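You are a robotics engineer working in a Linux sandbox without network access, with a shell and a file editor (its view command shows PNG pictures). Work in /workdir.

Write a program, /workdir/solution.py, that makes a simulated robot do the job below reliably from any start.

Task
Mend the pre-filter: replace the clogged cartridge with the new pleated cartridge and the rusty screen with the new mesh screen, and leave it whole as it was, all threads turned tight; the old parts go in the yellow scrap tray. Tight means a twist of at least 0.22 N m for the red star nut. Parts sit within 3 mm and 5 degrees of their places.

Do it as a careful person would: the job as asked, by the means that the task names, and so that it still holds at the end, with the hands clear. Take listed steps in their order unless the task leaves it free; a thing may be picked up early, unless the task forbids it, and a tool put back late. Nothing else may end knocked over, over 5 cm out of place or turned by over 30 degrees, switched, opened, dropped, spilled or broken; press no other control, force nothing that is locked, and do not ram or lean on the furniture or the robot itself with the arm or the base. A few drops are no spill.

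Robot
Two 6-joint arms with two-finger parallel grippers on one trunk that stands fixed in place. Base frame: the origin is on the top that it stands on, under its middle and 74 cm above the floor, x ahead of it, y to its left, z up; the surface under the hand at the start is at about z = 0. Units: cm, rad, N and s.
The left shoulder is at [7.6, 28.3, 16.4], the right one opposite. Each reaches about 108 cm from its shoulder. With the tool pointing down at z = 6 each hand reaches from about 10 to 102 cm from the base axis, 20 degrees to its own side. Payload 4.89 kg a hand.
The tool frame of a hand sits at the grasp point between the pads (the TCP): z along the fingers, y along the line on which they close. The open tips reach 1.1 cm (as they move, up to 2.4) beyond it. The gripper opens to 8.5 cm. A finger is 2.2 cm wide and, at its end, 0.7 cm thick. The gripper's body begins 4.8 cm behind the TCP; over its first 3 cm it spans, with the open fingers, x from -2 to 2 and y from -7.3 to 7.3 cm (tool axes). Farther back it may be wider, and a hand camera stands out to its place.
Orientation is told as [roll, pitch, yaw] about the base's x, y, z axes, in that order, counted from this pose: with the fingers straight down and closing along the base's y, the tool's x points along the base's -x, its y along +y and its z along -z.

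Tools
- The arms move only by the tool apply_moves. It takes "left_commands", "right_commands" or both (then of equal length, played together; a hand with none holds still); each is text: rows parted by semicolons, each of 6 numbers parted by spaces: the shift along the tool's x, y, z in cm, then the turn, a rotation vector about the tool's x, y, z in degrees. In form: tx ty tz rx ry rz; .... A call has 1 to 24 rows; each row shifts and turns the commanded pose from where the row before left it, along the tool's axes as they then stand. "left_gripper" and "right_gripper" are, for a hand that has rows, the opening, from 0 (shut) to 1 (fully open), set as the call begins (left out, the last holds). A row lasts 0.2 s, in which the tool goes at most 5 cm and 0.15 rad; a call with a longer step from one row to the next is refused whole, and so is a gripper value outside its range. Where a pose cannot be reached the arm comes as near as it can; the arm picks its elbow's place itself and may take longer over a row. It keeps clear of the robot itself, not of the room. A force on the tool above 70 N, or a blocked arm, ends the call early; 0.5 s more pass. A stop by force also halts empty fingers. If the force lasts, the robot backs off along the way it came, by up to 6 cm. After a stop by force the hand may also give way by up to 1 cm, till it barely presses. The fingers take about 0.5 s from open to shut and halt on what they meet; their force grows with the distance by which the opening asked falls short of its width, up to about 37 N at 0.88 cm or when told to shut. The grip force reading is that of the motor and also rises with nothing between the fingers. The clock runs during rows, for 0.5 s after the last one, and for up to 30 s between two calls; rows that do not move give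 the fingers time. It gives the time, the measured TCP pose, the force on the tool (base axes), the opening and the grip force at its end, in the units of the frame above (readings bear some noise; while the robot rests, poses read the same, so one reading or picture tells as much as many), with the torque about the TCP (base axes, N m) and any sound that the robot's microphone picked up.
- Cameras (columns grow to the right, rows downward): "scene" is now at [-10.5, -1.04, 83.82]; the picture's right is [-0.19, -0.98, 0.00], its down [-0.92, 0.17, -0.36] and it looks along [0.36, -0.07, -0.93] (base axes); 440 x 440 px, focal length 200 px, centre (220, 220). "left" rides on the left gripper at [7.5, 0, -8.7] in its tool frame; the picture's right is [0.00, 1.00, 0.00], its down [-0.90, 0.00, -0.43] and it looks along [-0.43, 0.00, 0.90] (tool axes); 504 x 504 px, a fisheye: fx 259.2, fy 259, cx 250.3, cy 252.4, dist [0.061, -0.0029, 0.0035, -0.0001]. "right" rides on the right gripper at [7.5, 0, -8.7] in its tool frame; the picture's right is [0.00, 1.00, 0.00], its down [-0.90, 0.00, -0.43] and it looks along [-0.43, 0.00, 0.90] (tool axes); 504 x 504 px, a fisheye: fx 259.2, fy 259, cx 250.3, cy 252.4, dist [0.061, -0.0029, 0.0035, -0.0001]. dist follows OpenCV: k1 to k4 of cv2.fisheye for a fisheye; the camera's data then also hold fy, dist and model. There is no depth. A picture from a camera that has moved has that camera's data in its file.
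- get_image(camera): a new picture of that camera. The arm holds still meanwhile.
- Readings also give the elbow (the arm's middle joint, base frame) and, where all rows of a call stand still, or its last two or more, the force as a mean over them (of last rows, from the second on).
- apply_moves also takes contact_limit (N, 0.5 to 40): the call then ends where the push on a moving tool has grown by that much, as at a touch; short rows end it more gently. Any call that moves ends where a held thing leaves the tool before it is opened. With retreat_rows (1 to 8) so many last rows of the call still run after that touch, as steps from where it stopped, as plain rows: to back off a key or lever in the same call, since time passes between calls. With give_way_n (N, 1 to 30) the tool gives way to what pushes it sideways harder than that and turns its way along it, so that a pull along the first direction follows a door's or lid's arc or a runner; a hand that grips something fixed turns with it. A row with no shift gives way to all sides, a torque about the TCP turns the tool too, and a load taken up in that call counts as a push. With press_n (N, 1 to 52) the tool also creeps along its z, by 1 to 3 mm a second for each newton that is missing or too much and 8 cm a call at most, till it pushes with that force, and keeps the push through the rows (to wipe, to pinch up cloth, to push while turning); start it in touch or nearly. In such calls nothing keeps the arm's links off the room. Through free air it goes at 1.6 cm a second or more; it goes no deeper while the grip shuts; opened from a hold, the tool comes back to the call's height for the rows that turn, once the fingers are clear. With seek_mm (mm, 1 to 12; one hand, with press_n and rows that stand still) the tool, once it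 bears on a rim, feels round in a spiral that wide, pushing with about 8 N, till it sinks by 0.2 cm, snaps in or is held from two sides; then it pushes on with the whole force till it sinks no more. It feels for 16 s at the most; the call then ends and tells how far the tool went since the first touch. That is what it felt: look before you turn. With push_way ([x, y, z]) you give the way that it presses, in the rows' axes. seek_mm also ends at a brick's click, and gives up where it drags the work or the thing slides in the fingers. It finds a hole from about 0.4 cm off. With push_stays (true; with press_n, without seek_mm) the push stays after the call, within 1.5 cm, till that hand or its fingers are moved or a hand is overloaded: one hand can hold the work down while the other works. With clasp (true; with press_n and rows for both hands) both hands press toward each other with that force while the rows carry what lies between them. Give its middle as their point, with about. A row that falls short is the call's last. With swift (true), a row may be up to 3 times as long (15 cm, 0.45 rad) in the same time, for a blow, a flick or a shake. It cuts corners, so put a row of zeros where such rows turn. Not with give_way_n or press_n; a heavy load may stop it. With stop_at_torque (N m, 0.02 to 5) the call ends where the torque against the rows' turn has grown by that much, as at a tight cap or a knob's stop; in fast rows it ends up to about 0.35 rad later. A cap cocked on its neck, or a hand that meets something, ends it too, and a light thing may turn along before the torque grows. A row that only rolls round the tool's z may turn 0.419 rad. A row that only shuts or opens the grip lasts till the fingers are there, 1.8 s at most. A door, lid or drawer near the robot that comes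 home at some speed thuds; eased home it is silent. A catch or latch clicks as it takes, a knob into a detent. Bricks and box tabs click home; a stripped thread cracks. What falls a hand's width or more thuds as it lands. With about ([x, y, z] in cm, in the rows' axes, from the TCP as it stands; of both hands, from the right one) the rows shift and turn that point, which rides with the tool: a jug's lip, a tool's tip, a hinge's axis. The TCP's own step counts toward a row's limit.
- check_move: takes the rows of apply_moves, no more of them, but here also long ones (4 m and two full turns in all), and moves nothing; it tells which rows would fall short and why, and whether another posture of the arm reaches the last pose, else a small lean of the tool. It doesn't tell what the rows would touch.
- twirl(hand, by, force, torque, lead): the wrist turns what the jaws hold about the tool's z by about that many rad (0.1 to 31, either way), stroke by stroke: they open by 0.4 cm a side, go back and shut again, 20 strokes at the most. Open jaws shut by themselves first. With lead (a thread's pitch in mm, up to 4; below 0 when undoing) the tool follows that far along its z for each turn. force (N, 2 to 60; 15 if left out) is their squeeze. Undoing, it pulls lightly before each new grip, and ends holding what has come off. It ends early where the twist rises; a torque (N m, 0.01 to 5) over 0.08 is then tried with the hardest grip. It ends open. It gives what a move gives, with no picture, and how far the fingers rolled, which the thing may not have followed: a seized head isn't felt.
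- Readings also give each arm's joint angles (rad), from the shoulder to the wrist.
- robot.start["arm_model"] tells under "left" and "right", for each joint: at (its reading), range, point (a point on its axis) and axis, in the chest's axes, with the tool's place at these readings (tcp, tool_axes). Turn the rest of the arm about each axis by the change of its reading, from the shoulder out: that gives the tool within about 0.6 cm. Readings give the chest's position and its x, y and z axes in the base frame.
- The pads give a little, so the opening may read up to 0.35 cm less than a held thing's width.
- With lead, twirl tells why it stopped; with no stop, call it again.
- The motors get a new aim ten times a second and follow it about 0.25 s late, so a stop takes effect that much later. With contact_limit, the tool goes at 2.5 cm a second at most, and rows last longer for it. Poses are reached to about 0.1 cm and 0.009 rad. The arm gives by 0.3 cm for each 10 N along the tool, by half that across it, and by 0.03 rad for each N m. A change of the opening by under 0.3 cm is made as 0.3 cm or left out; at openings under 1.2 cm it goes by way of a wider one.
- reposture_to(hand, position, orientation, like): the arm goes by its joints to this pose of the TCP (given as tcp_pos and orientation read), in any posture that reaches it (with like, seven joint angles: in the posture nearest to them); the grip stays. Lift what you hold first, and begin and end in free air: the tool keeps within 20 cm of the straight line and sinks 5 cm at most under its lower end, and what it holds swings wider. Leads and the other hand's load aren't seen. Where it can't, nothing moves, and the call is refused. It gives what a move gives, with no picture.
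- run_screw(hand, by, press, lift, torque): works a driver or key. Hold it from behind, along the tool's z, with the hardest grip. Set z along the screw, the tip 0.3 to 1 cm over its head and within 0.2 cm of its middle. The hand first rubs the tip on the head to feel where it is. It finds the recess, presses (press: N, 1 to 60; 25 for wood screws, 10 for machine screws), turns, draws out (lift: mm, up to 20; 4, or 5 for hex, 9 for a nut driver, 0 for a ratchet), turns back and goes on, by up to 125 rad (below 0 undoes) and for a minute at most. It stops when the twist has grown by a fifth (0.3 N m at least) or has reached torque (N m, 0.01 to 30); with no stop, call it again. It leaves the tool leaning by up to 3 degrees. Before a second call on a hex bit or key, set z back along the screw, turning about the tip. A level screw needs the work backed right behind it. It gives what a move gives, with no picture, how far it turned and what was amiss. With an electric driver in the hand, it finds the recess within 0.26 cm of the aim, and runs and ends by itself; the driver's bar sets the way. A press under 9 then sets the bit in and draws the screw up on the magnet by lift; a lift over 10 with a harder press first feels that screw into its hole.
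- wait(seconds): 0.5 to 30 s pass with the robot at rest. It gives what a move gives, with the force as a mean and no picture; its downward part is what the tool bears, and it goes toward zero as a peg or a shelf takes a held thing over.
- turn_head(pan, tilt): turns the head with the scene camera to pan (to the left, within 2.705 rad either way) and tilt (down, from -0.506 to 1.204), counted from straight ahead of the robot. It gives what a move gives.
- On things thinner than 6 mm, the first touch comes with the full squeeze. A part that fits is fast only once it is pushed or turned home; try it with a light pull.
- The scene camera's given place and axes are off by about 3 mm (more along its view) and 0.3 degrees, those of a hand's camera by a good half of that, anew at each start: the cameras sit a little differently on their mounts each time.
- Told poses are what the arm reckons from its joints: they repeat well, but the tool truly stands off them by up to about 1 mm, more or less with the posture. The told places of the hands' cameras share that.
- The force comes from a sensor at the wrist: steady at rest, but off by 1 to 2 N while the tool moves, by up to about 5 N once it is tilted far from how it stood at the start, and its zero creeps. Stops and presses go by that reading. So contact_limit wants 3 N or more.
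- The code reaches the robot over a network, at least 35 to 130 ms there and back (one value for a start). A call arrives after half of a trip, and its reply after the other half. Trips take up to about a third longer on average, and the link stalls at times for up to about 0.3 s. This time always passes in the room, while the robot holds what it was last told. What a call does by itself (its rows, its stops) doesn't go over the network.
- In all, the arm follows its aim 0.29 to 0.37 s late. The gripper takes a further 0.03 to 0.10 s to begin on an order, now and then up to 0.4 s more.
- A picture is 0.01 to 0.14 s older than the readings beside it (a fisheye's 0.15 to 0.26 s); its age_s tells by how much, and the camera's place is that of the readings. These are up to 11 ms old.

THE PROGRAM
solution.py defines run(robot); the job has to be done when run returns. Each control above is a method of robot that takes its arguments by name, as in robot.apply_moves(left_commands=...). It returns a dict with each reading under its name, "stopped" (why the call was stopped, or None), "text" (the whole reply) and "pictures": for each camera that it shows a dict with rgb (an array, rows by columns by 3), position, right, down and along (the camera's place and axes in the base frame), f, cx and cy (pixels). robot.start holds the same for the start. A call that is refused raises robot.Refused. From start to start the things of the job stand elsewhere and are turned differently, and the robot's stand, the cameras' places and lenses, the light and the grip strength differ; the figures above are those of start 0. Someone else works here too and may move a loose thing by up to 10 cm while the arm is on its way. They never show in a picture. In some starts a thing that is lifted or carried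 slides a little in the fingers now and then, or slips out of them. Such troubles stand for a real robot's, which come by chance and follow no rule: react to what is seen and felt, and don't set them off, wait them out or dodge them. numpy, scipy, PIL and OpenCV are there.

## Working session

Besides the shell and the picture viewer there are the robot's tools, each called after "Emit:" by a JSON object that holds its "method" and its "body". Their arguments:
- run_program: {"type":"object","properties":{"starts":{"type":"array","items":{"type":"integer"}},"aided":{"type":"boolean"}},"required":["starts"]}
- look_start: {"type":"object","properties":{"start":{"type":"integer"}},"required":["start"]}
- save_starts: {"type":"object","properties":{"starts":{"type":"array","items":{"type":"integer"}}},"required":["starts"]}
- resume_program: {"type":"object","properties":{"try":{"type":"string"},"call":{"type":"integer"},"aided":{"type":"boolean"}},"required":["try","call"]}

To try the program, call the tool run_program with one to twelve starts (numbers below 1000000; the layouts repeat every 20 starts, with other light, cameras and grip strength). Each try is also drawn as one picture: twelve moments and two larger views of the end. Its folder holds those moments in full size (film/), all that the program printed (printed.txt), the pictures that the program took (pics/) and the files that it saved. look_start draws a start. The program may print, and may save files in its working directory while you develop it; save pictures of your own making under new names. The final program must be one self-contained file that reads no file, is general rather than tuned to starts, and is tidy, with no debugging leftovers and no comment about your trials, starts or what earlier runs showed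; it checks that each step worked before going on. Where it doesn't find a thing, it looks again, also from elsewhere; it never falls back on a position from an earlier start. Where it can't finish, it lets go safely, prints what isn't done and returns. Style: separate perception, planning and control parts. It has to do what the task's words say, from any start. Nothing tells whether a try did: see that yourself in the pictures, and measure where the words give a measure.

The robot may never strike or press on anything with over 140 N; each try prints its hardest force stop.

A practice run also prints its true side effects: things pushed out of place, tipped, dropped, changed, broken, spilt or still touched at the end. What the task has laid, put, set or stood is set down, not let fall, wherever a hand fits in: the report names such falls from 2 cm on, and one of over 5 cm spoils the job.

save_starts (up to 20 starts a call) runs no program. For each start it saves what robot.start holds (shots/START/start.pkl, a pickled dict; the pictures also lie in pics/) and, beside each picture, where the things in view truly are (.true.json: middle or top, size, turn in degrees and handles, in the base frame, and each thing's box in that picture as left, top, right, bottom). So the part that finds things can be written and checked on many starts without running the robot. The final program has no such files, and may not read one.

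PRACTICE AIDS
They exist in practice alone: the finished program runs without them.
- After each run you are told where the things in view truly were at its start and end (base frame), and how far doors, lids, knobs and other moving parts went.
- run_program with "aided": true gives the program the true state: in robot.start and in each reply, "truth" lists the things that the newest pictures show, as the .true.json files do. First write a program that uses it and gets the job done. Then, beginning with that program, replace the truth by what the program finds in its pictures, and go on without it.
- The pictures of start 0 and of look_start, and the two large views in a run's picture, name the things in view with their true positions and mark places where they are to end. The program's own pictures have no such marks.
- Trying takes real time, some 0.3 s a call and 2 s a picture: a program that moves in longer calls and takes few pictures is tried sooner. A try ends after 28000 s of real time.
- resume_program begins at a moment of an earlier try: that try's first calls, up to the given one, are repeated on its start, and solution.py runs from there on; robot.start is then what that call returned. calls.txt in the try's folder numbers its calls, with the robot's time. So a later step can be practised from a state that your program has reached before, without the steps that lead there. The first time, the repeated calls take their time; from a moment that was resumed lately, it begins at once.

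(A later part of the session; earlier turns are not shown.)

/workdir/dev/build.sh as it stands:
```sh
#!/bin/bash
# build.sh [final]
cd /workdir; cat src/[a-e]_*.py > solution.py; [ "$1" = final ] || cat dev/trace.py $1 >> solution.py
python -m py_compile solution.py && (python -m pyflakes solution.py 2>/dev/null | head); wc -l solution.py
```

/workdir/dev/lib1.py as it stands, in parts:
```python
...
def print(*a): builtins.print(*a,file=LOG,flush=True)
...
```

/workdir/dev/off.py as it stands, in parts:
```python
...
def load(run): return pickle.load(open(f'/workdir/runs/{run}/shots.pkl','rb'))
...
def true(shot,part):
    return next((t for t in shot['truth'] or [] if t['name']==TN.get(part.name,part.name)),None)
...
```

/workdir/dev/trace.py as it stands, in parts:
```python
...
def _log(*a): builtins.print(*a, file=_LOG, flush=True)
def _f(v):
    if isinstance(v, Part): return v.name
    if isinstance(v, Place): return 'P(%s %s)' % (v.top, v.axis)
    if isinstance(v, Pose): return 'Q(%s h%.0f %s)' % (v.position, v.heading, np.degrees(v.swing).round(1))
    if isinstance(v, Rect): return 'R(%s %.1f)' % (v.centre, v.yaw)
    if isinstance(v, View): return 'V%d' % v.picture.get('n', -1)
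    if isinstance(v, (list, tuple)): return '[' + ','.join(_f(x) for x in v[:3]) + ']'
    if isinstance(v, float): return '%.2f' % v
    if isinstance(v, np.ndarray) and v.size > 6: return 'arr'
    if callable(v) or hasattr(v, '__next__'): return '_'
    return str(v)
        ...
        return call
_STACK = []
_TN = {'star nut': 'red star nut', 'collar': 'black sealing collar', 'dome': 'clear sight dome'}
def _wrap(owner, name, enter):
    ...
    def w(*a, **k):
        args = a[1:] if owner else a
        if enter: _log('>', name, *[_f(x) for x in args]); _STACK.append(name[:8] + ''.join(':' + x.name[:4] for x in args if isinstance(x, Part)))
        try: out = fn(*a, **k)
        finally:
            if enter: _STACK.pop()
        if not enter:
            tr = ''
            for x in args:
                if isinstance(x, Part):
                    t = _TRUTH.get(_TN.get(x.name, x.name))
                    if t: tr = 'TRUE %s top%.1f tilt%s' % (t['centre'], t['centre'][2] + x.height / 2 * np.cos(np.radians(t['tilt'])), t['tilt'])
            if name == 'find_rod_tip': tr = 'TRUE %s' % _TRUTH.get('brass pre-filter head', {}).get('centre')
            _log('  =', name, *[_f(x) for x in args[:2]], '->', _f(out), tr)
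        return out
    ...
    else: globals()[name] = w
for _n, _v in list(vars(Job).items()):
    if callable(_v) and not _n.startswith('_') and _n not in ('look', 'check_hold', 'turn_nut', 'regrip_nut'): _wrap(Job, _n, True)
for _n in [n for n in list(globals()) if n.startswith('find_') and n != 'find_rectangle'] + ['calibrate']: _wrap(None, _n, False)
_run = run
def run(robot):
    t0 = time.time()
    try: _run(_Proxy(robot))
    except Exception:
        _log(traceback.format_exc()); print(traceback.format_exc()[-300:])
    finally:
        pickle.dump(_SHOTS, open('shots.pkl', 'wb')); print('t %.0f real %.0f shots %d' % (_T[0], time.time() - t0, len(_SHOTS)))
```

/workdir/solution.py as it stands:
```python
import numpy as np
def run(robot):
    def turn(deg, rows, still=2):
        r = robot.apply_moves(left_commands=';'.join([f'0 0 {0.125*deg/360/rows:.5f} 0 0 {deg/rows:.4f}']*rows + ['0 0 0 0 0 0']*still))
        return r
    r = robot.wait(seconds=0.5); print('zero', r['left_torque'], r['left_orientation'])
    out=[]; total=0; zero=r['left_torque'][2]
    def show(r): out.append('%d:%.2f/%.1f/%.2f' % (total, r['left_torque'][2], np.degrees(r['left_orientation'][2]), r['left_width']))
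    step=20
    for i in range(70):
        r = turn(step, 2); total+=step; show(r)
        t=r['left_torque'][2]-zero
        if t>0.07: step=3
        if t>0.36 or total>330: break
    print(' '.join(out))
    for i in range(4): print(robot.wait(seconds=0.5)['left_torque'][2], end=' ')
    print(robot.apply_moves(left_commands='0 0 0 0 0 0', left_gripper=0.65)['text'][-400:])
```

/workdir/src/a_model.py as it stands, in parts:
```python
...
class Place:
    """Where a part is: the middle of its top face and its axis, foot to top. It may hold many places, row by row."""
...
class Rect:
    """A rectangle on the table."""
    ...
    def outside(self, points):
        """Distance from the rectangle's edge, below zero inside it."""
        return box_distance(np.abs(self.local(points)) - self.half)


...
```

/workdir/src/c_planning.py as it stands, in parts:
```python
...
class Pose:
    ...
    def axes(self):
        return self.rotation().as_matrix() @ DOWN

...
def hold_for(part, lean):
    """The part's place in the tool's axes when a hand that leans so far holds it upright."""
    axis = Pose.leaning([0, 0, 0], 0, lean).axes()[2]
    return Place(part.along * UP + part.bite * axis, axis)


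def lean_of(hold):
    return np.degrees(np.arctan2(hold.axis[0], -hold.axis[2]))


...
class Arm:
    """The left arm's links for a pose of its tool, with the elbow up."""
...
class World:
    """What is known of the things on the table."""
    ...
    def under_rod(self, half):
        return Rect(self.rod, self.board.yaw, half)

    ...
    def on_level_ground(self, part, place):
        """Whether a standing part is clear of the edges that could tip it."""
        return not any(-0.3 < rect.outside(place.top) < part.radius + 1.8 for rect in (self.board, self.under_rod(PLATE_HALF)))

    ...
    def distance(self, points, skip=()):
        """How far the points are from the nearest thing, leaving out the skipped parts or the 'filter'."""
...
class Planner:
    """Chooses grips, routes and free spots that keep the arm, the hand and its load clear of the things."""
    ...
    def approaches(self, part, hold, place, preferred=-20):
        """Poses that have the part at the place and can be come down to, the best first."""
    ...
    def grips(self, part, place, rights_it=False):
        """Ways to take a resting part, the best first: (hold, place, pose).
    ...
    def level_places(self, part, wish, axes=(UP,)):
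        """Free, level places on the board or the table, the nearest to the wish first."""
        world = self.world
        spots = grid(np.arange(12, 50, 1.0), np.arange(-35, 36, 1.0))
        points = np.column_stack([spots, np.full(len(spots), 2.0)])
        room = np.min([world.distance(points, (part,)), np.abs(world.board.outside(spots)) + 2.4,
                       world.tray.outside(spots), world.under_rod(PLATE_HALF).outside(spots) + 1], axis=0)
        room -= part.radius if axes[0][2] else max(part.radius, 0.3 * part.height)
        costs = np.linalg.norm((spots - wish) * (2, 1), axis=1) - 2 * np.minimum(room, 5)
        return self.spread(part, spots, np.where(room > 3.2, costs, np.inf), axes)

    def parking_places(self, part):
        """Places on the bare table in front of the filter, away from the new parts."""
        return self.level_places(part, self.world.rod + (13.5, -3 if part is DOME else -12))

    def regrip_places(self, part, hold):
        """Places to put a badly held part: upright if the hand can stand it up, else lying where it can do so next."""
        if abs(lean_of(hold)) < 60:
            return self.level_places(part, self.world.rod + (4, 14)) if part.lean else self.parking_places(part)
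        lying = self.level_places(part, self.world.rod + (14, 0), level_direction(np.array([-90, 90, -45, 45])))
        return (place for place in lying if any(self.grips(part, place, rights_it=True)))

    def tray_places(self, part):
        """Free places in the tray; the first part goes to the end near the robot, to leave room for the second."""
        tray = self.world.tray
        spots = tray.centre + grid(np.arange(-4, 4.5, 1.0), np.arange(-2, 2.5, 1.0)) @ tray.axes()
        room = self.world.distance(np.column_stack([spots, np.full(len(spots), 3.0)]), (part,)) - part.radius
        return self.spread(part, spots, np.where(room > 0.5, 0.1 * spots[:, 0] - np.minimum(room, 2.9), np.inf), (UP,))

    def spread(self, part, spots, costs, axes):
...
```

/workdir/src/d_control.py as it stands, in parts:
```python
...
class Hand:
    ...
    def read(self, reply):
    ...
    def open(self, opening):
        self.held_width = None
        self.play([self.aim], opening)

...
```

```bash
        """The height of the topmost part on the rod, felt with the fingertips; None if it is under this part's seat."""
        hand, opening = self.hand, 1.5 if part.radius < 1.9 else 2.4
        pose = Pose(np.zeros(3), hand.aim.heading, np.radians([0, part.lean, 0]))
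        pose = pose.shifted(self.world.on_rod(part.seat).top - lowest_tip(pose, opening))
        hand.move(hand.aim.raised_to(pose.position[2] + 3.2), pose.shifted(3.2 * UP), step=2.5)
        hand.open(opening)
        touched = hand.feel(pose.shifted(-0.6 * UP))
        height = lowest_tip(hand.pose, opening)[2]
        hand.move(hand.aim.shifted(1.5 * UP), step=2.5)
        return height if touched else None

    # Carrying

    def travel(self, goals, opening=None):
        """Go to the first of the goals that a clear route leads to."""
        hand = self.hand
        load = [part_spheres(self.held, self.hold)] if self.held else []
        for goal in goals:
            for route in self.planner.routes(hand.aim, goal, opening or hand.width, load):
                if hand.can_follow(route):
                    return hand.move(*route, step=3.0 if self.held else 4.5, opening=opening)
        raise NoWay('there is no clear way for the arm')

    def come_over(self, part, choices, rise):
        """Travel to `rise` cm over the first of the (hold, place, pose) choices that is in reach, and return it."""
        hand = self.hand
        for choice in choices:
            pose = choice[-1]
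            if hand.can_follow([hand.aim.raised_to(CRUISE + 7), pose.raised_to(CRUISE + 7), pose.shifted(-0.8 * UP)]):
                try:
                    self.travel([pose.shifted(rise * UP)], None if self.held else opening_for(part))
                    return choice
                except NoWay:
                    continue
        raise NoWay(f'there is no clear way for the hand and the {part.name}')

    def grip(self, part, place):
        """Shut the fingers on the part at this place. Returns whether they hold it."""
        if not self.hand.shut_on(part):
            self.hand.open(opening_for(part))
            return False
        self.held, self.hold = part, self.hand.pose.to_tool(place)
        self.hold.top[1] = 0
        self.hold.axis = unit(self.hold.axis * (1, 0, 1))
        return True

    def let_go(self):
        """Open the fingers and rise clear of the part."""
        part, self.held = self.held, None
        self.hand.open(opening_for(part) - 0.6)
        self.hand.move(self.hand.aim.shifted(UP * (part.bite + 3.5)), step=2.0)

    def grip_on_rod(self, part, preferred=-20):
        """Grip the topmost part on the rod."""
        hand, hold, place = self.hand, hold_for(part, part.lean), self.world.on_rod(self.world.fitted[part])
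        poses = self.planner.approaches(part, hold, place, preferred)
        *_, pose = self.come_over(part, ((hold, place, pose) for pose in poses), ROD_TOP + 3.2 - part.seat + part.bite)
        hand.trim(pose.shifted(UP * (part.bite + 2.5)))
        if hand.feel(pose, 6.0, 0.5) or not self.grip(part, place):
            raise Trouble(f'the {part.name} could not be gripped')
        self.held_true = True

    def draw_off(self):
        """Lift the held part clear of the rod."""
        hand, part = self.hand, self.held
        foot = hand.pose.to_base(self.hold).top[2] - part.height
        if hand.feel(hand.aim.shifted(UP * max(ROD_TOP + 2.0 - foot, 0.1)), 15.0, 0.5):
            raise Trouble(f'the {part.name} sticks on the rod')
        self.world.fitted.pop(part, None)

    def pick_up(self, part):
        """Grip a loose part where it now rests, and lift it."""
        hand, world = self.hand, self.world
        for _ in range(TRIES):
            hold, place, pose = self.come_over(part, self.planner.grips(part, world.loose[part]), part.bite + 7)
            place = self.approach(part, hold, place, pose.heading)
            if place and self.grip(part, place):
                break
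        else:
            raise Trouble(f'the {part.name} could not be picked up')
        self.held_true = place.stands() and world.on_level_ground(part, place) and abs(lean_of(hold) - part.lean) < 1
        if self.held_true:
            seen, score = refine(self.look(), part, hand.pose.to_base(self.hold), 0.01)
            if score > SURE and np.linalg.norm(seen.top - place.top) < 0.6:
                self.hold.top = hand.pose.to_tool(seen).top
        del world.loose[part]
        hand.move(hand.aim.shifted(2 * UP), step=1.0)

    def approach(self, part, hold, planned, heading):
        """Bring the open fingers down round a loose part, looking on the way. None if it is no longer there."""
        hand, world = self.hand, self.world
        place = planned
        for rise in (part.bite + 3.0, 0):
            view = self.look()
            seen = find_part(view, part, world, place.middle(part), 1.0, [place.axis])
            if not seen or np.linalg.norm(seen.top - planned.top) > 1.5:
                world.loose[part] = (find_part(view, part, world, place.middle(part), 12, [UP]) if place.stands() else None
                                     ) or self.search(part, place.top)
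                return None
            place = world.loose[part] = seen
            if not place.stands():
                heading += (bearing(place.axis) - heading + 90) % 180 - 90
            goal = self.planner.pose_at(part, hold, place, heading)
            if rise:
                hand.move(goal.shifted(rise * UP), step=2.5)
            else:
                hand.move(goal.raised_to(hand.aim.position[2]))
                if hand.feel(goal, 5.0, 0.5) and hand.pose.position[2] > goal.position[2] + 0.5:
                    hand.move(hand.aim.shifted(6 * UP), step=2.5)
                    return None
        return place

    def set_down(self, places):
        """Put the held part down on the first of the places that can be reached."""
        hand, part = self.hand, self.held
        choices = ((self.hold, place, pose) for place in places for pose in self.planner.approaches(part, self.hold, place))
        _, place, pose = self.come_over(part, choices, 5.5)
        self.look()
        if not hand.feel(pose.shifted(-1.5 * UP), 4.0, 0.4):
            raise Trouble(f'the {part.name} found nothing to rest on')
        self.world.loose[part] = place
        self.let_go()

    def recover(self, part):
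        """Find a part that has slipped out of the fingers: on the rod, or wherever it fell."""
        hand, world = self.hand, self.world
        lost = hand.pose.to_base(self.hold).top
        self.held = None
        world.fitted.pop(part, None)
        world.loose.pop(part, None)
        hand.open(opening_for(part))
        hand.rest(3.0)
        height = self.feel_top(part) if np.linalg.norm(lost[:2] - world.rod) < 1.5 else None
        if height is None:
            world.loose[part] = self.search(part, lost)
        else:
            world.fitted[part] = height

    def transfer(self, part, deliver):
        """Take a part from wherever it is and deliver it; if it is badly held or slips out, begin again."""
        for _ in range(TRIES):
            try:
                if part in self.world.loose:
                    self.pick_up(part)
                elif part is NUT:
                    self.unscrew_nut()
                else:
                    self.grip_on_rod(part)
                    self.draw_off()
                if self.held_true and deliver(part):
                    return
                if self.held:
                    self.set_down(self.planner.regrip_places(part, self.hold))
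            except Slipped:
                self.recover(part)
        raise Trouble(f'the {part.name} could not be brought to its place')

    def park(self, part):
        self.set_down(self.planner.parking_places(part))
        return True

    def scrap(self, part):
        self.set_down(self.planner.tray_places(part))
        return True

    # Fitting

    def line_up(self):
        """Look at the held part and the rod's tip together. Returns whether the part is still held true."""
        hand, world, part = self.hand, self.world, self.held
        seat, rise = world.on_rod(part.seat), ROD_TOP + 3.0 - part.seat + part.height
        self.travel(pose.shifted(rise * UP + (5.5 if part.lean else 7.5) * level_direction(pose.heading))
                    for pose in self.planner.approaches(part, self.hold, seat))
        view = self.look()
        tip = find_rod_tip(view, world.rod, 0.8)
        if tip is not None:
            world.rod = tip
        return self.measure_slide(view) < (1.0 if part is DOME else 0.6)

    def slide_down(self, heading, slack):
        """Lower the held part onto the rod. Returns how far over its seat it stopped, `slack` being near enough."""
        hand, part = self.hand, self.held
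        seated = pose_for(self.hold, self.world.on_rod(part.seat), heading)
        bottom = seated.position[2]
        free, stalls = hand.force, 0
        for _ in range(16):
            height = hand.pose.position[2]
            hand.feel(Pose(at_height(hand.aim.position, bottom - 1.0), seated.heading, seated.swing), 5.0, 0.4)
            gap = hand.pose.position[2] - bottom
            stalls = stalls + 1 if hand.pose.position[2] > height - 0.25 else 0
            at_tip = gap > (1.1 if part is NUT else 1.8)
            if gap < slack or stalls > (3 if at_tip else 1):
                break
            if stalls >= 2:
                hand.press(8.0, 5.0)
            else:
                hand.rest()
                side = (hand.force - free) * (1, 1, 0)
                hand.move(hand.aim.shifted(0.15 * UP + 0.015 * side + 0.04 * unit(side) * (np.linalg.norm(side) > 0.8)))
        return gap

    def thread_on_rod(self, heading, slack):
        """Bring the held part's hole over the rod's tip and lower it. Returns whether the rod has entered it."""
        hand, part = self.hand, self.held
        over = pose_for(self.hold, self.world.on_rod(ROD_TOP + 0.5 + part.height), heading)
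        hand.move(pose_for(self.hold, self.world.on_rod(ROD_TOP + 3.0 + part.height), hand.aim.heading), over.shifted(2.5 * UP))
        hand.move(over.shifted(1.2 * UP))
        hand.trim(over.shifted(0.7 * UP))
        if self.slide_down(heading, slack) < (1.1 if part is NUT else 1.8):
            return True
        self.draw_off()
        return False

    def fit(self, part):
        """Put the held part onto the rod, and feel that it sits on its seat."""
        if not (self.line_up() and self.thread_on_rod(self.hand.aim.heading, 0.35)):
            return False
        for turn in (90, -90, None):
            self.let_go()
            height = self.feel_top(part)
            if height is None:
                self.world.loose[part] = self.search(part, self.world.rod)
                return False
            self.world.fitted[part] = height
            if height < part.seat + 0.3:
                return True
            if turn:
                self.grip_on_rod(part, self.hand.aim.heading - turn)
                self.slide_down(self.hand.aim.heading, 0.25)
        return False

    # The nut

    def turn_nut(self, degrees, rate, **options):
        """Turn the gripped nut about the rod, following the thread. Returns whether it went all the way."""
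        start = self.hand.aim
        centre = at_height(self.world.rod, start.position[2])
        count = int(np.ceil(abs(degrees) / rate))
        poses = [Pose(centre + turn_about_z(turn).apply(start.position - centre) + UP * THREAD_PITCH * turn / 360,
                      start.heading + turn, start.swing) for turn in np.linspace(0, degrees, count + 1)[1:]]
        return self.hand.play(poses, **options)

    def regrip_nut(self, heading):
        hand = self.hand
        hand.open(opening_for(NUT) - 0.4)
        hand.play(interpolate(hand.aim, [Pose.leaning(at_height(self.world.rod, hand.aim.position[2]), heading)], 1.0, 0.38))
        if not hand.shut_on(NUT):
            raise Trouble('the nut could not be gripped')

    def unscrew_nut(self):
        """Turn the nut back till it lifts off the rod."""
        hand, world = self.hand, self.world
        self.hold, height = hold_for(NUT, 0), world.fitted[NUT]
        first = hand.middle_heading() - STROKE / 2
        pose = pose_for(self.hold, world.on_rod(height), first)
        if np.linalg.norm((hand.aim.position - pose.position)[:2]) > 1 or abs(hand.aim.heading - first) > 20:
            self.travel([pose.shifted(3 * UP)], opening_for(NUT))
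        hand.trim(pose)
        for _ in range(16):
            self.regrip_nut(first)
            self.turn_nut(STROKE, 22)
            height += THREAD_PITCH * STROKE / 360
            start = hand.aim
            if height > NUT.seat + 0.7:
                if not hand.feel(start.shifted(1.2 * UP), 4.0, 0.2):
                    self.held, self.held_true = NUT, True
                    del world.fitted[NUT]
                    return
                hand.move(start)
        raise Trouble('the nut does not come off')

    def screw_on(self, nut):
        """Start the held nut on the rod, run it down, tighten it, and feel that it has come down all the way."""
        hand = self.hand
        if not self.line_up():
            return False
        first = hand.middle_heading() + STROKE / 2
        if not self.thread_on_rod(first, 1.0):
            return False
        tight = False
        for stroke in range(11):
            if stroke:
                self.regrip_nut(first)
            if not self.turn_nut(-STROKE, 22 if stroke < 5 else 7, stop_at_torque=SEATED * (2 if stroke < 5 else 1)):
                tight = self.tighten_nut(first)
                if tight:
                    break
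        self.let_go()
        self.world.fitted[nut] = self.feel_top(nut) or nut.seat
        return tight and self.world.fitted[nut] < nut.seat + 0.25

    def tighten_nut(self, first):
        """Turn on in small steps, reading the twist after each. Returns whether the nut drew tight."""
        hand = self.hand
        self.regrip_nut(hand.aim.heading + 360 / 7 * min(2, (first - hand.aim.heading) // (360 / 7)))
        hand.rest()
        zero = hand.torque[2]
        twist = 0.0
        for _ in range(16):
            if hand.aim.heading < first - STROKE - 10:
                break
            self.turn_nut(-3.5 if twist > 0.06 else -6, 2.0)
            twist = hand.torque[2] - zero
            if twist >= TIGHT:
                return True
        return False

    # The steps

    def steps(self):
        """The job as (what is to be done, how)."""
        yield 'find the things', lambda: (self.clear_the_view(), self.survey(), self.centre_on_nut())
        for verb, deliver, parts in (('take off', self.park, (NUT, COLLAR, DOME)),
                                     ('scrap', self.scrap, (OLD_SCREEN, OLD_CARTRIDGE)),
                                     ('fit', self.fit, (NEW_CARTRIDGE, NEW_SCREEN, DOME, COLLAR)),
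                                     ('screw on', self.screw_on, (NUT,))):
            for part in parts:
                yield f'{verb} the {part.name}', lambda part=part, deliver=deliver: self.transfer(part, deliver)

    def withdraw(self):
        """Put down whatever is still held, and raise the open hand clear of the things."""
        hand = self.hand
        try:
            if self.held and np.linalg.norm(hand.pose.to_base(self.hold).top[:2] - self.world.rod) > 1:
                self.set_down(self.planner.regrip_places(self.held, self.hold))
        except (Trouble, self.robot.Refused) as trouble:
            print(f'Could not put the part down: {trouble}.')
        hand.open(max(hand.width, min(hand.width + 1.5, FULL_OPENING)))
        hand.play(interpolate(hand.aim, [hand.aim.raised_to(CRUISE + 5)], 2.5))


def run(robot):
    job = Job(robot)
    steps = list(job.steps())
    for done, (_, step) in enumerate(steps):
        try:
            step()
        except (Trouble, robot.Refused) as trouble:
            print(f'Stopped: {trouble}. Not done: {"; ".join(name for name, _ in steps[done:])}.')
            break
    job.withdraw()
EOF
python - <<'EOF'
s=open('/workdir/src/b_perception.py').read()
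s=s.replace('''def find_nut_on_rod''','''def find_strays(view, part, world):
    """Places, the likeliest first, where something like the part stands or lies in the picture above the fingers."""
    rgb = view.picture['rgb']
    usual = np.log(cv2.medianBlur(rgb, 61).astype(np.float32) + 15)
    odd = cv2.blur((np.abs(view.log - usual).sum(-1) > 0.3).astype(np.float32), (7, 7))
    spots = spots_near(view, at_height(view.eye, 0), 36)
    pixels = view.project(np.column_stack([spots, np.full(len(spots), part.radius)]))
    spots = spots[(view.sample(odd, pixels) > 0.4) & (pixels[:, 1] < 275) & (TABLE.outside(spots) < 0)]
    return [place for place, _ in find_among(view, part, world.resting_places(part, spots, ANY_AXIS), 6)[:3]]


def find_nut_on_rod''')
s=s.replace("SURE = 0.2 ","ANY_AXIS = np.vstack([UP, level_direction(np.arange(0, 180, 10))])\nTABLE = Rect(np.array([33.0, 0.0]), 0.0, (39.0, 60.0))\nSURE = 0.2 ")
open('/workdir/src/b_perception.py','w').write(s)
s=open('/workdir/src/e_job.py').read()
s=s.replace("ANY_AXIS = np.vstack([UP, level_direction(np.arange(0, 180, 10))])\n","")
open('/workdir/src/e_job.py','w').write(s)
EOF
sed -i 's/usual_hold(part)/hold_for(part,part.lean)/' dev/th.py; cat >> dev/off.py <<'EOF'
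def world_of(run):
    log=open(f'/workdir/runs/{run}/log.txt').read()
    def R(n,half):
        m=re.search(r'= find_%s.*?R\(\[(.*?)\] (.*?)\)'%n,log); return Rect(np.array(m.group(1).split(),float),float(m.group(2)),half)
    m=re.search(r'= calibrate.*-> \[\[(.*?)\]',log)
    return World(R('board',BOARD_HALF),R('tray',TRAY_HALF),R('leaflet',LEAFLET_HALF),np.array(m.group(1).split(),float),{},{})
EOF
cat > dev/t2.py <<'EOF'
exec(open('/workdir/dev/off.py').read())
SURE=-1
for r in ['009_start20','009_start22','009_start25','009_start26','009_start31','009_start37']:
    S=load(r); w=world_of(r); m=mount_of(r); v=View(S[0]['pic'])
    out=[]
    for part in (NEW_CARTRIDGE,NEW_SCREEN):
        t0=time.time(); fits=find_among(v,part,w.resting_places(part,spots_near(v,np.array([17,0,0.]),34),[UP])); t=true(S[0],part)
        out.append('%s %s %.0fs'%(fits[0][0].top-t['centre']-UP*part.height/2,np.array([f[1] for f in fits]),time.time()-t0))
    sg=[]
    for i in (0,1,2,3):
        v=View(S[i]['pic']); n=find_nut_on_rod(v,w.rod,3 if i else 12); sg.append((v,n.top)); out.append('%.2f'%refine(v,NUT,n)[1])
    rod,mm=calibrate(sg[1:]); print(r[-2:],*out,rod-true(S[1],NUT)['centre'][:2],mm,m)
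    for i,s in enumerate(S):
        if 'approach' in s['tag'] and 'search' not in s['tag'] and r[-2:] in ('22','31','37'):
            part=next(p for p in PARTS if p.name[:4]==s['tag'][-4:]); t=true(s,part)
            v=View(s['pic'],m); fits=find_among(v,part,w.resting_places(part,spots_near(v,np.array(t['centre'])+[.3,.3,0],1.0),[UP]))
            print('   ',i,part.name,t['tilt'],fits and fits[0][0].top-t['centre']-UP*part.height/2,np.array([f[1] for f in fits]),fits and w.on_level_ground(part,fits[0][0]))
EOF
python dev/t2.py
```

```text
20 [ 0.27 -0.01 -0.35] [ 0.61 -0.13 -0.22] 0s [-0.25 -0.03 -0.09] [ 0.48 -0.01 -0.11] 0s 0.42 1.03 0.42 0.51 [0.04 0.05] [0.11 0.15 0.26] [0.12 0.14 0.24]
22 [ 0.68 -0.03 -0.45] [ 0.58 -0.11 -0.19] 0s [-0.04 -0.03 -0.09] [ 0.44 -0.08 -0.1 ] 0s 0.29 1.07 0.51 0.52 [ 0.08 -0.  ] [-0.01 -0.02  0.03] [ 0.   -0.03  0.01]
    13 pleated cartridge 13 [ 0.68 -0.01 -0.49] [0.59] False
    14 pleated cartridge 13 [-0.23 -0.55 -0.41] [-0.11] False
    15 pleated cartridge 13 [ 0.56 -0.01 -0.35] [0.55] False
    16 pleated cartridge 13 [ 0.64  0.   -0.27] [0.48] False
    19 mesh screen 0 [-0.   -0.03  0.01] [0.45] True
    20 mesh screen 0 [ 0.05 -0.08  0.09] [0.07] True
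    21 mesh screen 0 [ 0.07 -0.06  0.09] [0.49] True
    22 mesh screen 0 [ 0.09 -0.02  0.05] [0.48] True
    25 dome 0 [-0.03  0.08  0.03] [0.46] False
    26 dome 0 [-0.06  0.08 -0.04] [0.41] False
    27 dome 0 [-0.04  0.06 -0.09] [0.36] False
    30 collar 0 [ 0.04 -0.02  0.12] [0.61] True
    31 collar 0 [-0.   -0.03  0.14] [0.57 0.56] True
    32 collar 0 [-0.07  0.03  0.22] [ 0.57 -0.19 -0.3 ] True
    35 star nut 0 [ 0.1  -0.07 -0.02] [0.61] True
    36 star nut 0 [ 0.16 -0.01 -0.04] [0.57] True
    37 star nut 0 [ 0.15 -0.03 -0.06] [0.56] True
25 [-0.17 -0.18 -0.17] [ 0.56 -0.14 -0.14] 0s [-0.08 -0.1  -0.05] [ 0.49 -0.07 -0.11] 0s 0.26 1.06 0.49 0.52 [0.04 0.03] [ 0.   -0.02  0.13] [ 0.01 -0.02  0.07]
26 [ 0.01  0.04 -0.13] [ 0.49 -0.14 -0.15] 0s [ 0.42 -0.15 -0.47] [ 0.47  0.47 -0.03] 0s 0.41 0.96 0.47 0.50 [-0.06  0.01] [-0.05 -0.   -0.37] [-0.04 -0.   -0.37]
31 [-0.06 -0.2  -0.09] [ 0.58 -0.18 -0.19] 0s [-0.04 -0.17 -0.11] [ 0.52 -0.02 -0.07] 0s 0.27 1.08 0.48 0.54 [0.04 0.  ] [ 0.    0.2  -0.35] [-0.    0.2  -0.29]
    13 pleated cartridge 0 [ 0.04 -0.07  0.09] [0.48] True
    14 pleated cartridge 0 [-0.02 -0.16 -0.15] [0.06] True
    15 pleated cartridge 0 [ 0.06 -0.02  0.03] [0.46] True
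    16 pleated cartridge 0 [ 0.07  0.01 -0.01] [0.49] True
    19 mesh screen 0 [ 0.02 -0.03  0.05] [0.52] True
    20 mesh screen 0 [-0.08 -0.08 -0.05] [0.04] True
37 [ 0.78 -0.06 -0.47] [ 0.53 -0.13 -0.21] 1s [ 0.   -0.07 -0.07] [ 0.48 -0.01 -0.04] 0s 0.42 1.06 0.47 0.49 [-0.02  0.04] [ 0.04 -0.04 -0.17] [ 0.04 -0.05 -0.16]
    13 pleated cartridge 17 [ 0.76 -0.06 -0.53] [0.57] False
    14 pleated cartridge 17 [-0.63 -0.69 -0.49] [-0.17] False
    15 pleated cartridge 17 [ 0.65 -0.02 -0.51] [0.52] False
    16 pleated cartridge 17 [ 0.65 -0.02 -0.35] [0.48] False
```

```bash
cd /workdir; python - <<'EOF'
s=open('src/c_planning.py').read()
s=s.replace("< part.radius + 1.8 for rect","< part.radius + 1.0 for rect").replace("np.abs(world.board.outside(spots)) + 2.4","np.abs(world.board.outside(spots)) + 1.8")
open('src/c_planning.py','w').write(s)
s=open('dev/trace.py').read()
s=s.replace("""        if not enter:
            tr = ''""","""        if enter and out is not None: _log('<', name, _f(out))
        if not enter:
            tr = ''""")
s=s.replace("('look', 'check_hold', 'turn_nut', 'regrip_nut')","('look', 'steps', 'turn_nut', 'regrip_nut')").replace("n != 'find_rectangle'","n not in ('find_rectangle', 'find_among')")
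s=s.replace("pickle.dump(_SHOTS","print(' '.join(_EVENTS)); pickle.dump(_SHOTS").replace("_STACK = []","_STACK = []; _EVENTS = []")
s=s.replace("        try: out = fn(*a, **k)\n","        if name in ('recover', 'search'): _EVENTS.append('%s:%s@%d' % (name, args[0].name[:4], _N[0]))\n        try: out = fn(*a, **k)\n")
s=s.replace("        if enter and out is not None:","        if name == 'measure_slide' and abs(out) > 0.35: _EVENTS.append('slide:%s:%.1f' % (a[0].held.name[:4], out))\n        if name in ('fit', 'screw_on') and not out: _EVENTS.append('no-%s:%s@%d' % (name, args[0].name[:4], _N[0]))\n        if enter and out is not None:")
s=s.replace("for _n, _v in list(vars(Job).items()):","_rp = Planner.regrip_places\ndef _rpw(s, part, hold): _EVENTS.append('regrip:%s' % part.name[:4]); return _rp(s, part, hold)\nPlanner.regrip_places = _rpw\nfor _n, _v in list(vars(Job).items()):")
s=s.replace("return '[' + ','.join(_f(x) for x in v[:3]) + ']'","return '[' + ','.join(_f(x) for x in v[:3]) + ']'\n    if isinstance(v, World): return 'W'")
open('dev/trace.py','w').write(s)
EOF
cat > dev/tq2.py <<'EOF'
exec(open('/workdir/dev/off.py').read())
import json
for st in range(20):
    start=pickle.load(open(f'/workdir/shots/{st}/start.pkl','rb'))
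    T={}
    for f in glob.glob(f'/workdir/shots/{st}/pics/*.true.json'):
        j=json.load(open(f)); j=j if isinstance(j,list) else j.get('things',j)
        T.update({t['name']:t for t in j})
    y0=T['red star nut']['centre'][1] if 'red star nut' in T else T['scrap tray']['top'][1]+19.5; lf=T['pre-filter leaflet']
    yaw=lf['yaw']+90
    w=World(Rect(np.array([17,y0]),0,BOARD_HALF),Rect(np.array([17,y0-19.5]),0,TRAY_HALF),Rect(np.array(lf['centre'][:2])-[2,0],yaw,LEAFLET_HALF),np.array([17,y0]),{},{})
    for p in (NEW_CARTRIDGE,NEW_SCREEN):
        if p.name in T: w.loose[p]=Place(np.array(T[p.name]['centre'])+UP*p.height/2,UP)
    P=Planner(Arm(start),w); out=[]; t0=time.time()
    for p in (NUT,COLLAR,DOME,OLD_SCREEN,OLD_CARTRIDGE):
        for pl in (P.tray_places(p) if p.lean else P.parking_places(p)):
            a=P.approaches(p,hold_for(p,p.lean),pl)
            if a: w.loose[p]=pl; out.append('%s(%.0f,%.0f)h%d/%d'%(p.name[:2],pl.top[0],pl.top[1]-y0,a[0].heading,len(a))); break
        else: out.append(p.name+' NONE')
    for p in (NEW_CARTRIDGE,NEW_SCREEN):
        if p in w.loose:
            g=next(P.grips(p,w.loose[p]),None); out.append('%s(%.0f,%.0f)%s'%(p.name[:2],*w.loose[p].top[:2],g and 'L%.0f h%.0f'%(lean_of(g[0]),g[2].heading)))
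            r=next(P.regrip_places(p,hold_for(p,40)),None); out.append('re%s'%(r and r.top[:2].round()))
    print(st,y0,*out,'%.1fs'%(time.time()-t0))
EOF
python dev/tq2.py; dev/build.sh
```

```text
0 0.5 st(32,-12)h-20/33 co(32,-20)h-20/33 do(32,-2)h-20/33 ru(14,-20)h-20/21 cl(20,-18)h-20/15 pl(29,25)L40 h-40 re[21. 15.] me(10,22)L40 h-20 re[21. 14.] 2.2s
1 5.5 st(31,-12)h-20/33 co(31,-18)h-30/33 do(32,-2)h-20/33 ru(14,-20)h-20/22 cl(20,-18)h-20/15 pl(10,24)L40 h-20 re[21. 18.] me(22,26)L40 h-20 re[21. 19.] 2.2s
2 0.5 st(31,-12)h-20/33 co(32,-20)h-20/33 do(32,-2)h-20/33 ru(14,-20)h-20/21 cl(20,-18)h-20/15 pl(28,23)L40 h-30 re[21. 15.] me(10,25)L40 h-20 re[21. 14.] 2.2s
3 0.5 st(31,-12)h-20/33 co(32,-20)h-20/33 do(32,2)h-20/33 ru(14,-20)h-20/21 cl(20,-18)h-20/15 pl(12,21)L40 h-10 re[21. 15.] me(10,11)L40 h0 re[21. 14.] 3.0s
4 0.5 st(32,-12)h-20/33 co(32,-20)h-20/33 do(32,-2)h-20/33 ru(14,-20)h-20/21 cl(20,-18)h-20/15 pl(13,18)L40 h-20 re[21. 15.] me(28,23)L40 h-40 re[21. 14.] 2.2s
5 -4.5 st(31,-12)h-20/33 co(31,-18)h-30/33 do(34,-26)h-20/33 ru(14,-20)h-20/21 cl(20,-18)h-20/15 pl(9,6)L40 h20 re[21. 10.] me(13,15)L40 h-10 re[21.  9.] 2.2s
6 0.5 st(31,-12)h-20/33 co(32,-20)h-20/33 do(32,-2)h-20/33 ru(14,-20)h-20/21 cl(20,-18)h-20/15 pl(10,19)L40 h-20 re[21. 15.] me(28,22)L40 h-20 re[21. 14.] 2.2s
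7 5.5 st(31,-12)h-20/33 co(31,-18)h-30/33 do(32,-2)h-20/33 ru(14,-20)h-20/22 cl(20,-18)h-20/15 pl(28,23)L40 h-20 re[22. 18.] me(16,24)L40 h-20 re[20. 19.] 2.1s
8 0.5 st(31,-12)h-20/33 co(31,-18)h-30/33 do(32,-2)h-20/33 ru(14,-20)h-20/21 cl(20,-18)h-20/15 pl(16,18)L40 h-20 re[21. 14.] me(28,20)L40 h-20 re[22. 13.] 2.2s
9 0.5 st(32,-12)h-20/33 co(32,-20)h-20/33 do(32,-2)h-20/33 ru(14,-20)h-20/21 cl(20,-18)h-20/15 pl(10,11)L40 h10 re[21. 14.] me(17,22)L40 h-20 re[21. 14.] 2.2s
10 0.5 st(32,-12)h-20/33 co(32,-20)h-20/33 do(32,-2)h-20/33 ru(14,-20)h-20/21 cl(20,-18)h-20/15 pl(9,14)L40 h-10 re[15. 13.] me(22,18)L40 h-20 re[21. 14.] 2.3s
11 5.5 st(31,-12)h-20/33 co(32,-20)h-20/33 do(32,-4)h-20/33 ru(14,-20)h-20/22 cl(20,-18)h-20/15 pl(26,23)L40 h-20 re[21. 20.] me(12,24)L40 h-20 re[19. 18.] 2.2s
12 0.5 st(31,-12)h-20/33 co(32,-20)h-20/33 do(22,12)h-20/33 ru(14,-20)h-20/21 cl(20,-18)h-20/15 pl(13,19)L40 h60 re[17. 20.] me(23,25)L40 h-10 re[21. 22.] 2.2s
13 0.5 st(32,-12)h-20/33 co(32,-20)h-20/33 do(32,-2)h-20/33 ru(14,-20)h-20/21 cl(20,-18)h-20/15 pl(26,25)L40 h-30 re[21. 15.] me(12,17)L40 h-20 re[21. 14.] 2.2s
14 0.5 st(32,-12)h-20/33 co(32,-20)h-20/33 do(32,-2)h-20/33 ru(14,-20)h-20/21 cl(20,-18)h-20/15 pl(28,22)L40 h-30 re[21. 15.] me(14,21)L40 h-20 re[21. 14.] 2.1s
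15 0.5 st(31,-12)h-20/33 co(32,-20)h-20/33 do(32,-2)h-20/33 ru(14,-20)h-20/21 cl(20,-18)h-20/15 pl(10,14)L40 h-10 re[21. 15.] me(29,20)L40 h-30 re[21. 14.] 2.2s
16 -4.5 st(32,-12)h-20/33 co(32,-20)h-20/33 do(32,-2)h-20/33 ru(14,-20)h-20/21 cl(20,-18)h-20/15 pl(9,10)L40 h-20 re[21.  9.] me(27,16)L40 h-30 re[21.  9.] 2.1s
17 0.5 st(32,-12)h-20/33 co(32,-20)h-20/33 do(32,-2)h-20/33 ru(14,-20)h-20/21 cl(20,-18)h-20/15 pl(28,18)L40 h-20 re[21. 14.] me(15,21)L40 h-20 re[20. 14.] 2.2s
18 0.5 st(32,-12)h-20/33 co(32,-20)h-20/33 do(32,-2)h-20/33 ru(14,-20)h-20/21 cl(20,-18)h-20/15 pl(14,22)L40 h-20 re[21. 15.] me(29,24)L40 h-30 re[21. 14.] 2.1s
19 0.5 st(31,-12)h-20/33 co(32,-20)h-20/33 do(32,-2)h-20/33 ru(14,-20)h-20/21 cl(20,-18)h-20/15 pl(20,14)L40 h-10 re[21. 15.] me(12,25)L40 h-20 re[21. 23.] 2.1s
1344 solution.py
```

```bash
cd /workdir; python - <<'EOF'
s=open('src/c_planning.py').read()
a=s.index("        room = np.min([world.distance(points"); b=s.index("    def parking_places")
s=s[:a]+'''        size = part.radius if axes[0][2] else max(part.radius, 0.3 * part.height)
        room = np.minimum(world.distance(points, (part,)), world.tray.outside(spots)) - size
        level = np.minimum(np.abs(world.board.outside(spots)), world.under_rod(PLATE_HALF).outside(spots)) > size + 1.4
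        costs = np.linalg.norm((spots - wish) * (2, 1), axis=1) - 2 * np.minimum(room, 5)
        return self.spread(part, spots, np.where(level & (room > 2.5), costs, np.inf), axes)

'''+s[b:]
open('src/c_planning.py','w').write(s)
EOF
python dev/tq2.py | cut -c1-75 | awk '{print $1,$3,$4,$5}' | tr '\n' ';'; dev/build.sh
```

```text
0 st(31,-10)h-20/33 co(32,-18)h-20/33 do(32,-0)h-20/33;1 st(31,-10)h-20/33 co(31,-16)h-30/33 do(32,-0)h-20/33;2 st(31,-10)h-20/33 co(32,-18)h-20/33 do(32,-2)h-20/33;3 st(31,-12)h-20/33 co(32,-20)h-20/33 do(32,-2)h-20/33;4 st(31,-10)h-20/33 co(32,-18)h-20/33 do(32,-0)h-20/33;5 st(31,-12)h-20/33 co(31,-18)h-30/33 do(22,14)h-20/33;6 st(31,-10)h-20/33 co(32,-18)h-20/33 do(32,-0)h-20/33;7 st(31,-10)h-20/33 co(31,-16)h-30/33 do(32,-0)h-20/33;8 st(31,-10)h-20/33 co(31,-16)h-30/33 do(32,-0)h-20/33;9 st(31,-10)h-20/33 co(32,-18)h-20/33 do(32,-0)h-20/33;10 st(31,-10)h-20/33 co(32,-18)h-20/33 do(32,-0)h-20/33;11 st(31,-10)h-20/33 co(32,-18)h-20/33 do(32,-2)h-20/33;12 st(31,-10)h-20/33 co(32,-18)h-20/33 do(32,-2)h-20/33;13 st(31,-10)h-20/33 co(32,-18)h-20/33 do(32,-0)h-20/33;14 st(31,-10)h-20/33 co(32,-18)h-20/33 do(32,-0)h-20/33;15 st(31,-10)h-20/33 co(32,-18)h-20/33 do(32,-2)h-20/33;16 st(31,-10)h-20/33 co(32,-18)h-20/33 do(32,-0)h-20/33;17 st(31,-10)h-20/33 co(32,-18)h-20/33 do(32,-0)h-20/33;18 st(31,-10)h-20/33 co(32,-18)h-20/33 do(32,-0)h-20/33;19 st(31,-10)h-20/33 co(31,-16)h-30/33 do(32,-2)h-20/33;1344 solution.py
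```

Emit:
{"method": "run_program", "body": {"starts": [40,42,43,44,45,46], "aided": true}}

```text
start 40: the program ran to its end; ended at 578 s after 328 calls; force stops 0; side effects: none; picture: runs/011_start40/film.png
truly, at the start (base frame, cm): pleated cartridge middle [29.0, 24.7, 3.1], turned -138.0 degrees; mesh screen middle [10.0, 22.1, 2.9], turned 160.0 degrees; clear sight dome middle [17.0, 0.5, 9.9], turned -90.0 degrees; red star nut middle [17.0, 0.5, 17.2], turned -90.0 degrees; clogged cartridge middle [17.0, 0.5, 7.4], turned -90.0 degrees; rusty screen middle [17.0, 0.5, 12.4], turned -90.0 degrees; scrap tray top [17.0, -19.0, 1.0], turned -90.0 degrees; pre-filter leaflet middle [49.2, 2.1, 13.3], turned -88.0 degrees
truly, at the end (base frame, cm): mesh screen middle [17.2, 0.5, 12.4], turned 165.0 degrees; clear sight dome middle [17.2, 0.5, 9.9], turned -91.0 degrees; black sealing collar middle [17.2, 0.5, 15.8], turned -88.0 degrees; red star nut middle [17.2, 0.5, 17.2], turned -91.0 degrees; clogged cartridge middle [20.5, -19.3, 3.8], turned -91.0 degrees; rusty screen middle [14.4, -17.3, 3.3], turned -80.0 degrees; scrap tray top [17.0, -19.0, 1.0], turned -90.0 degrees; brass pre-filter head middle [17.2, 0.5, 9.2], turned -90.0 degrees; blue service board middle [17.1, 0.5, 0.3], turned -90.0 degrees; yellow scrap tray middle [17.0, -19.0, 2.1], turned -90.0 degrees; pre-filter leaflet middle [49.2, 2.1, 13.3], turned -88.0 degrees
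regrip:plea
t 578 real 811 shots 32

start 42: the program ran to its end; ended at 640 s after 347 calls; force stops 0; side effects: none; picture: runs/011_start42/film.png
truly, at the start (base frame, cm): pleated cartridge middle [28.1, 22.7, 3.2], turned 70.0 degrees; mesh screen middle [10.4, 24.6, 2.9], turned 147.0 degrees; clear sight dome middle [17.0, 0.5, 9.9], turned -90.0 degrees; red star nut middle [17.0, 0.5, 17.2], turned -90.0 degrees; clogged cartridge middle [17.0, 0.5, 7.4], turned -90.0 degrees; rusty screen middle [17.0, 0.5, 12.4], turned -90.0 degrees; scrap tray top [17.0, -19.0, 1.0], turned -90.0 degrees; pre-filter leaflet middle [48.1, 5.3, 13.3], turned -91.0 degrees
truly, at the end (base frame, cm): mesh screen middle [17.1, 0.5, 12.4], turned 156.0 degrees; clear sight dome middle [17.1, 0.5, 9.9], turned -91.0 degrees; black sealing collar middle [17.2, 0.5, 15.8], turned -118.0 degrees; red star nut middle [17.1, 0.5, 17.2], turned -154.0 degrees; clogged cartridge middle [20.3, -17.9, 3.8], turned -92.0 degrees; rusty screen middle [14.1, -19.8, 3.3], turned -70.0 degrees; scrap tray top [17.0, -19.0, 1.0], turned -90.0 degrees; brass pre-filter head middle [17.1, 0.5, 9.2], turned -90.0 degrees; blue service board middle [17.1, 0.5, 0.3], turned -90.0 degrees; yellow scrap tray middle [17.0, -19.0, 2.1], turned -90.0 degrees; pre-filter leaflet middle [48.1, 5.3, 13.3], turned -91.0 degrees
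regrip:plea slide:dome:0.6
t 640 real 914 shots 32

start 43: the program ran to its end; ended at 599 s after 335 calls; force stops 0; side effects: none; picture: runs/011_start43/film.png
truly, at the start (base frame, cm): pleated cartridge middle [12.1, 21.3, 3.4], turned -164.0 degrees; mesh screen middle [10.2, 11.3, 2.9], turned -126.0 degrees; clear sight dome middle [17.0, 0.5, 9.9], turned -90.0 degrees; red star nut middle [17.0, 0.5, 17.2], turned -90.0 degrees; clogged cartridge middle [17.0, 0.5, 7.4], turned -90.0 degrees; rusty screen middle [17.0, 0.5, 12.4], turned -90.0 degrees; scrap tray top [17.0, -19.0, 1.0], turned -90.0 degrees; pre-filter leaflet middle [49.6, 10.3, 13.3], turned -103.0 degrees
truly, at the end (base frame, cm): mesh screen middle [17.3, 0.3, 12.4], turned -155.0 degrees; clear sight dome middle [17.3, 0.3, 9.9], turned -95.0 degrees; black sealing collar middle [17.3, 0.3, 15.8], turned -88.0 degrees; red star nut middle [17.2, 0.4, 17.2], turned -11.0 degrees; clogged cartridge middle [20.1, -18.2, 3.8], turned -105.0 degrees; rusty screen middle [14.1, -20.1, 3.3], turned -70.0 degrees; scrap tray top [17.0, -19.0, 1.0], turned -90.0 degrees; brass pre-filter head middle [17.2, 0.4, 9.2], turned -90.0 degrees; blue service board middle [17.1, 0.5, 0.3], turned -90.0 degrees; yellow scrap tray middle [17.0, -19.0, 2.1], turned -90.0 degrees; pre-filter leaflet middle [49.6, 10.3, 13.3], turned -103.0 degrees
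recover:clog@109
t 599 real 906 shots 29

start 44: the program ran to its end; ended at 576 s after 326 calls; force stops 0; side effects: none; picture: runs/011_start44/film.png
truly, at the start (base frame, cm): pleated cartridge middle [13.4, 17.5, 3.4], turned -74.0 degrees; mesh screen middle [28.3, 23.1, 2.6], turned 82.0 degrees; clear sight dome middle [17.0, 0.5, 9.9], turned -90.0 degrees; black sealing collar middle [17.0, 0.5, 15.8], turned -90.0 degrees; red star nut middle [17.0, 0.5, 17.2], turned -90.0 degrees; clogged cartridge middle [17.0, 0.5, 7.4], turned -90.0 degrees; rusty screen middle [17.0, 0.5, 12.4], turned -90.0 degrees; scrap tray top [17.0, -19.0, 1.0], turned -90.0 degrees; pre-filter leaflet middle [48.8, 7.5, 13.3], turned -83.0 degrees
truly, at the end (base frame, cm): mesh screen middle [16.9, 0.3, 12.4], turned 94.0 degrees; clear sight dome middle [16.9, 0.3, 9.9], turned -95.0 degrees; black sealing collar middle [16.9, 0.4, 15.8], turned -88.0 degrees; red star nut middle [16.9, 0.4, 17.2], turned -90.0 degrees; clogged cartridge middle [20.1, -20.2, 3.8], turned -93.0 degrees; rusty screen middle [14.1, -18.3, 3.3], turned -81.0 degrees; scrap tray top [17.0, -19.0, 1.0], turned -90.0 degrees; brass pre-filter head middle [16.9, 0.4, 9.2], turned -90.0 degrees; blue service board middle [17.0, 0.4, 0.3], turned -90.0 degrees; yellow scrap tray middle [17.0, -19.0, 2.1], turned -90.0 degrees; pre-filter leaflet middle [48.8, 7.5, 13.3], turned -83.0 degrees
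regrip:mesh
t 576 real 811 shots 32

start 45: the program ran to its end; ended at 555 s after 407 calls; force stops 0; side effects: none; picture: runs/011_start45/film.png
truly, at the start (base frame, cm): pleated cartridge middle [9.2, 6.3, 3.4], turned -179.0 degrees; mesh screen middle [12.9, 15.2, 2.9], turned 91.0 degrees; clear sight dome middle [17.0, -4.5, 9.9], turned -90.0 degrees; black sealing collar middle [17.0, -4.5, 15.8], turned -90.0 degrees; red star nut middle [17.0, -4.5, 17.2], turned -90.0 degrees; clogged cartridge middle [17.0, -4.5, 7.4], turned -90.0 degrees; rusty screen middle [17.0, -4.5, 12.4], turned -90.0 degrees; scrap tray top [17.0, -24.0, 1.0], turned -90.0 degrees; pre-filter leaflet middle [45.4, 0.7, 13.3], turned -91.0 degrees
truly, at the end (base frame, cm): pleated cartridge middle [17.0, -4.4, 7.4], turned 131.0 degrees; mesh screen middle [17.0, -4.5, 12.4], turned 88.0 degrees; clear sight dome middle [17.1, -4.4, 9.9], turned -91.0 degrees; black sealing collar middle [17.1, -4.4, 15.8], turned -88.0 degrees; red star nut middle [17.0, -4.4, 17.2], turned -143.0 degrees; clogged cartridge middle [19.8, -21.8, 3.7], turned -94.0 degrees; rusty screen middle [13.7, -23.7, 3.2], turned -60.0 degrees; scrap tray top [17.0, -24.0, 1.0], turned -90.0 degrees; brass pre-filter head middle [17.0, -4.4, 9.2], turned -90.0 degrees; blue service board middle [17.0, -4.5, 0.3], turned -90.0 degrees; yellow scrap tray middle [17.0, -24.0, 2.1], turned -90.0 degrees; pre-filter leaflet middle [45.4, 0.7, 13.3], turned -91.0 degrees

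t 555 real 790 shots 31

start 46: the program ran to its end; ended at 636 s after 327 calls; force stops 0; side effects: none; picture: runs/011_start46/film.png
truly, at the start (base frame, cm): pleated cartridge middle [9.9, 19.4, 3.4], turned -105.0 degrees; mesh screen middle [28.0, 21.6, 2.7], turned 124.0 degrees; clear sight dome middle [17.0, 0.5, 9.9], turned -90.0 degrees; red star nut middle [17.0, 0.5, 17.2], turned -90.0 degrees; clogged cartridge middle [17.0, 0.5, 7.4], turned -90.0 degrees; rusty screen middle [17.0, 0.5, 12.4], turned -90.0 degrees; scrap tray top [17.0, -19.0, 1.0], turned -90.0 degrees; pre-filter leaflet middle [49.2, 6.8, 13.3], turned -97.0 degrees
truly, at the end (base frame, cm): mesh screen middle [16.9, 0.4, 12.4], turned 133.0 degrees; clear sight dome middle [16.9, 0.5, 9.9], turned -88.0 degrees; black sealing collar middle [17.0, 0.4, 15.8], turned -87.0 degrees; red star nut middle [17.0, 0.4, 17.2], turned -101.0 degrees; clogged cartridge middle [20.1, -20.1, 3.8], turned -91.0 degrees; rusty screen middle [14.0, -18.3, 3.3], turned -80.0 degrees; scrap tray top [17.0, -19.0, 1.0], turned -90.0 degrees; brass pre-filter head middle [17.0, 0.4, 9.2], turned -90.0 degrees; blue service board middle [17.0, 0.5, 0.3], turned -90.0 degrees; yellow scrap tray middle [17.0, -19.0, 2.1], turned -90.0 degrees; pre-filter leaflet middle [49.2, 6.8, 13.3], turned -97.0 degrees
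regrip:mesh
t 636 real 887 shots 32
```

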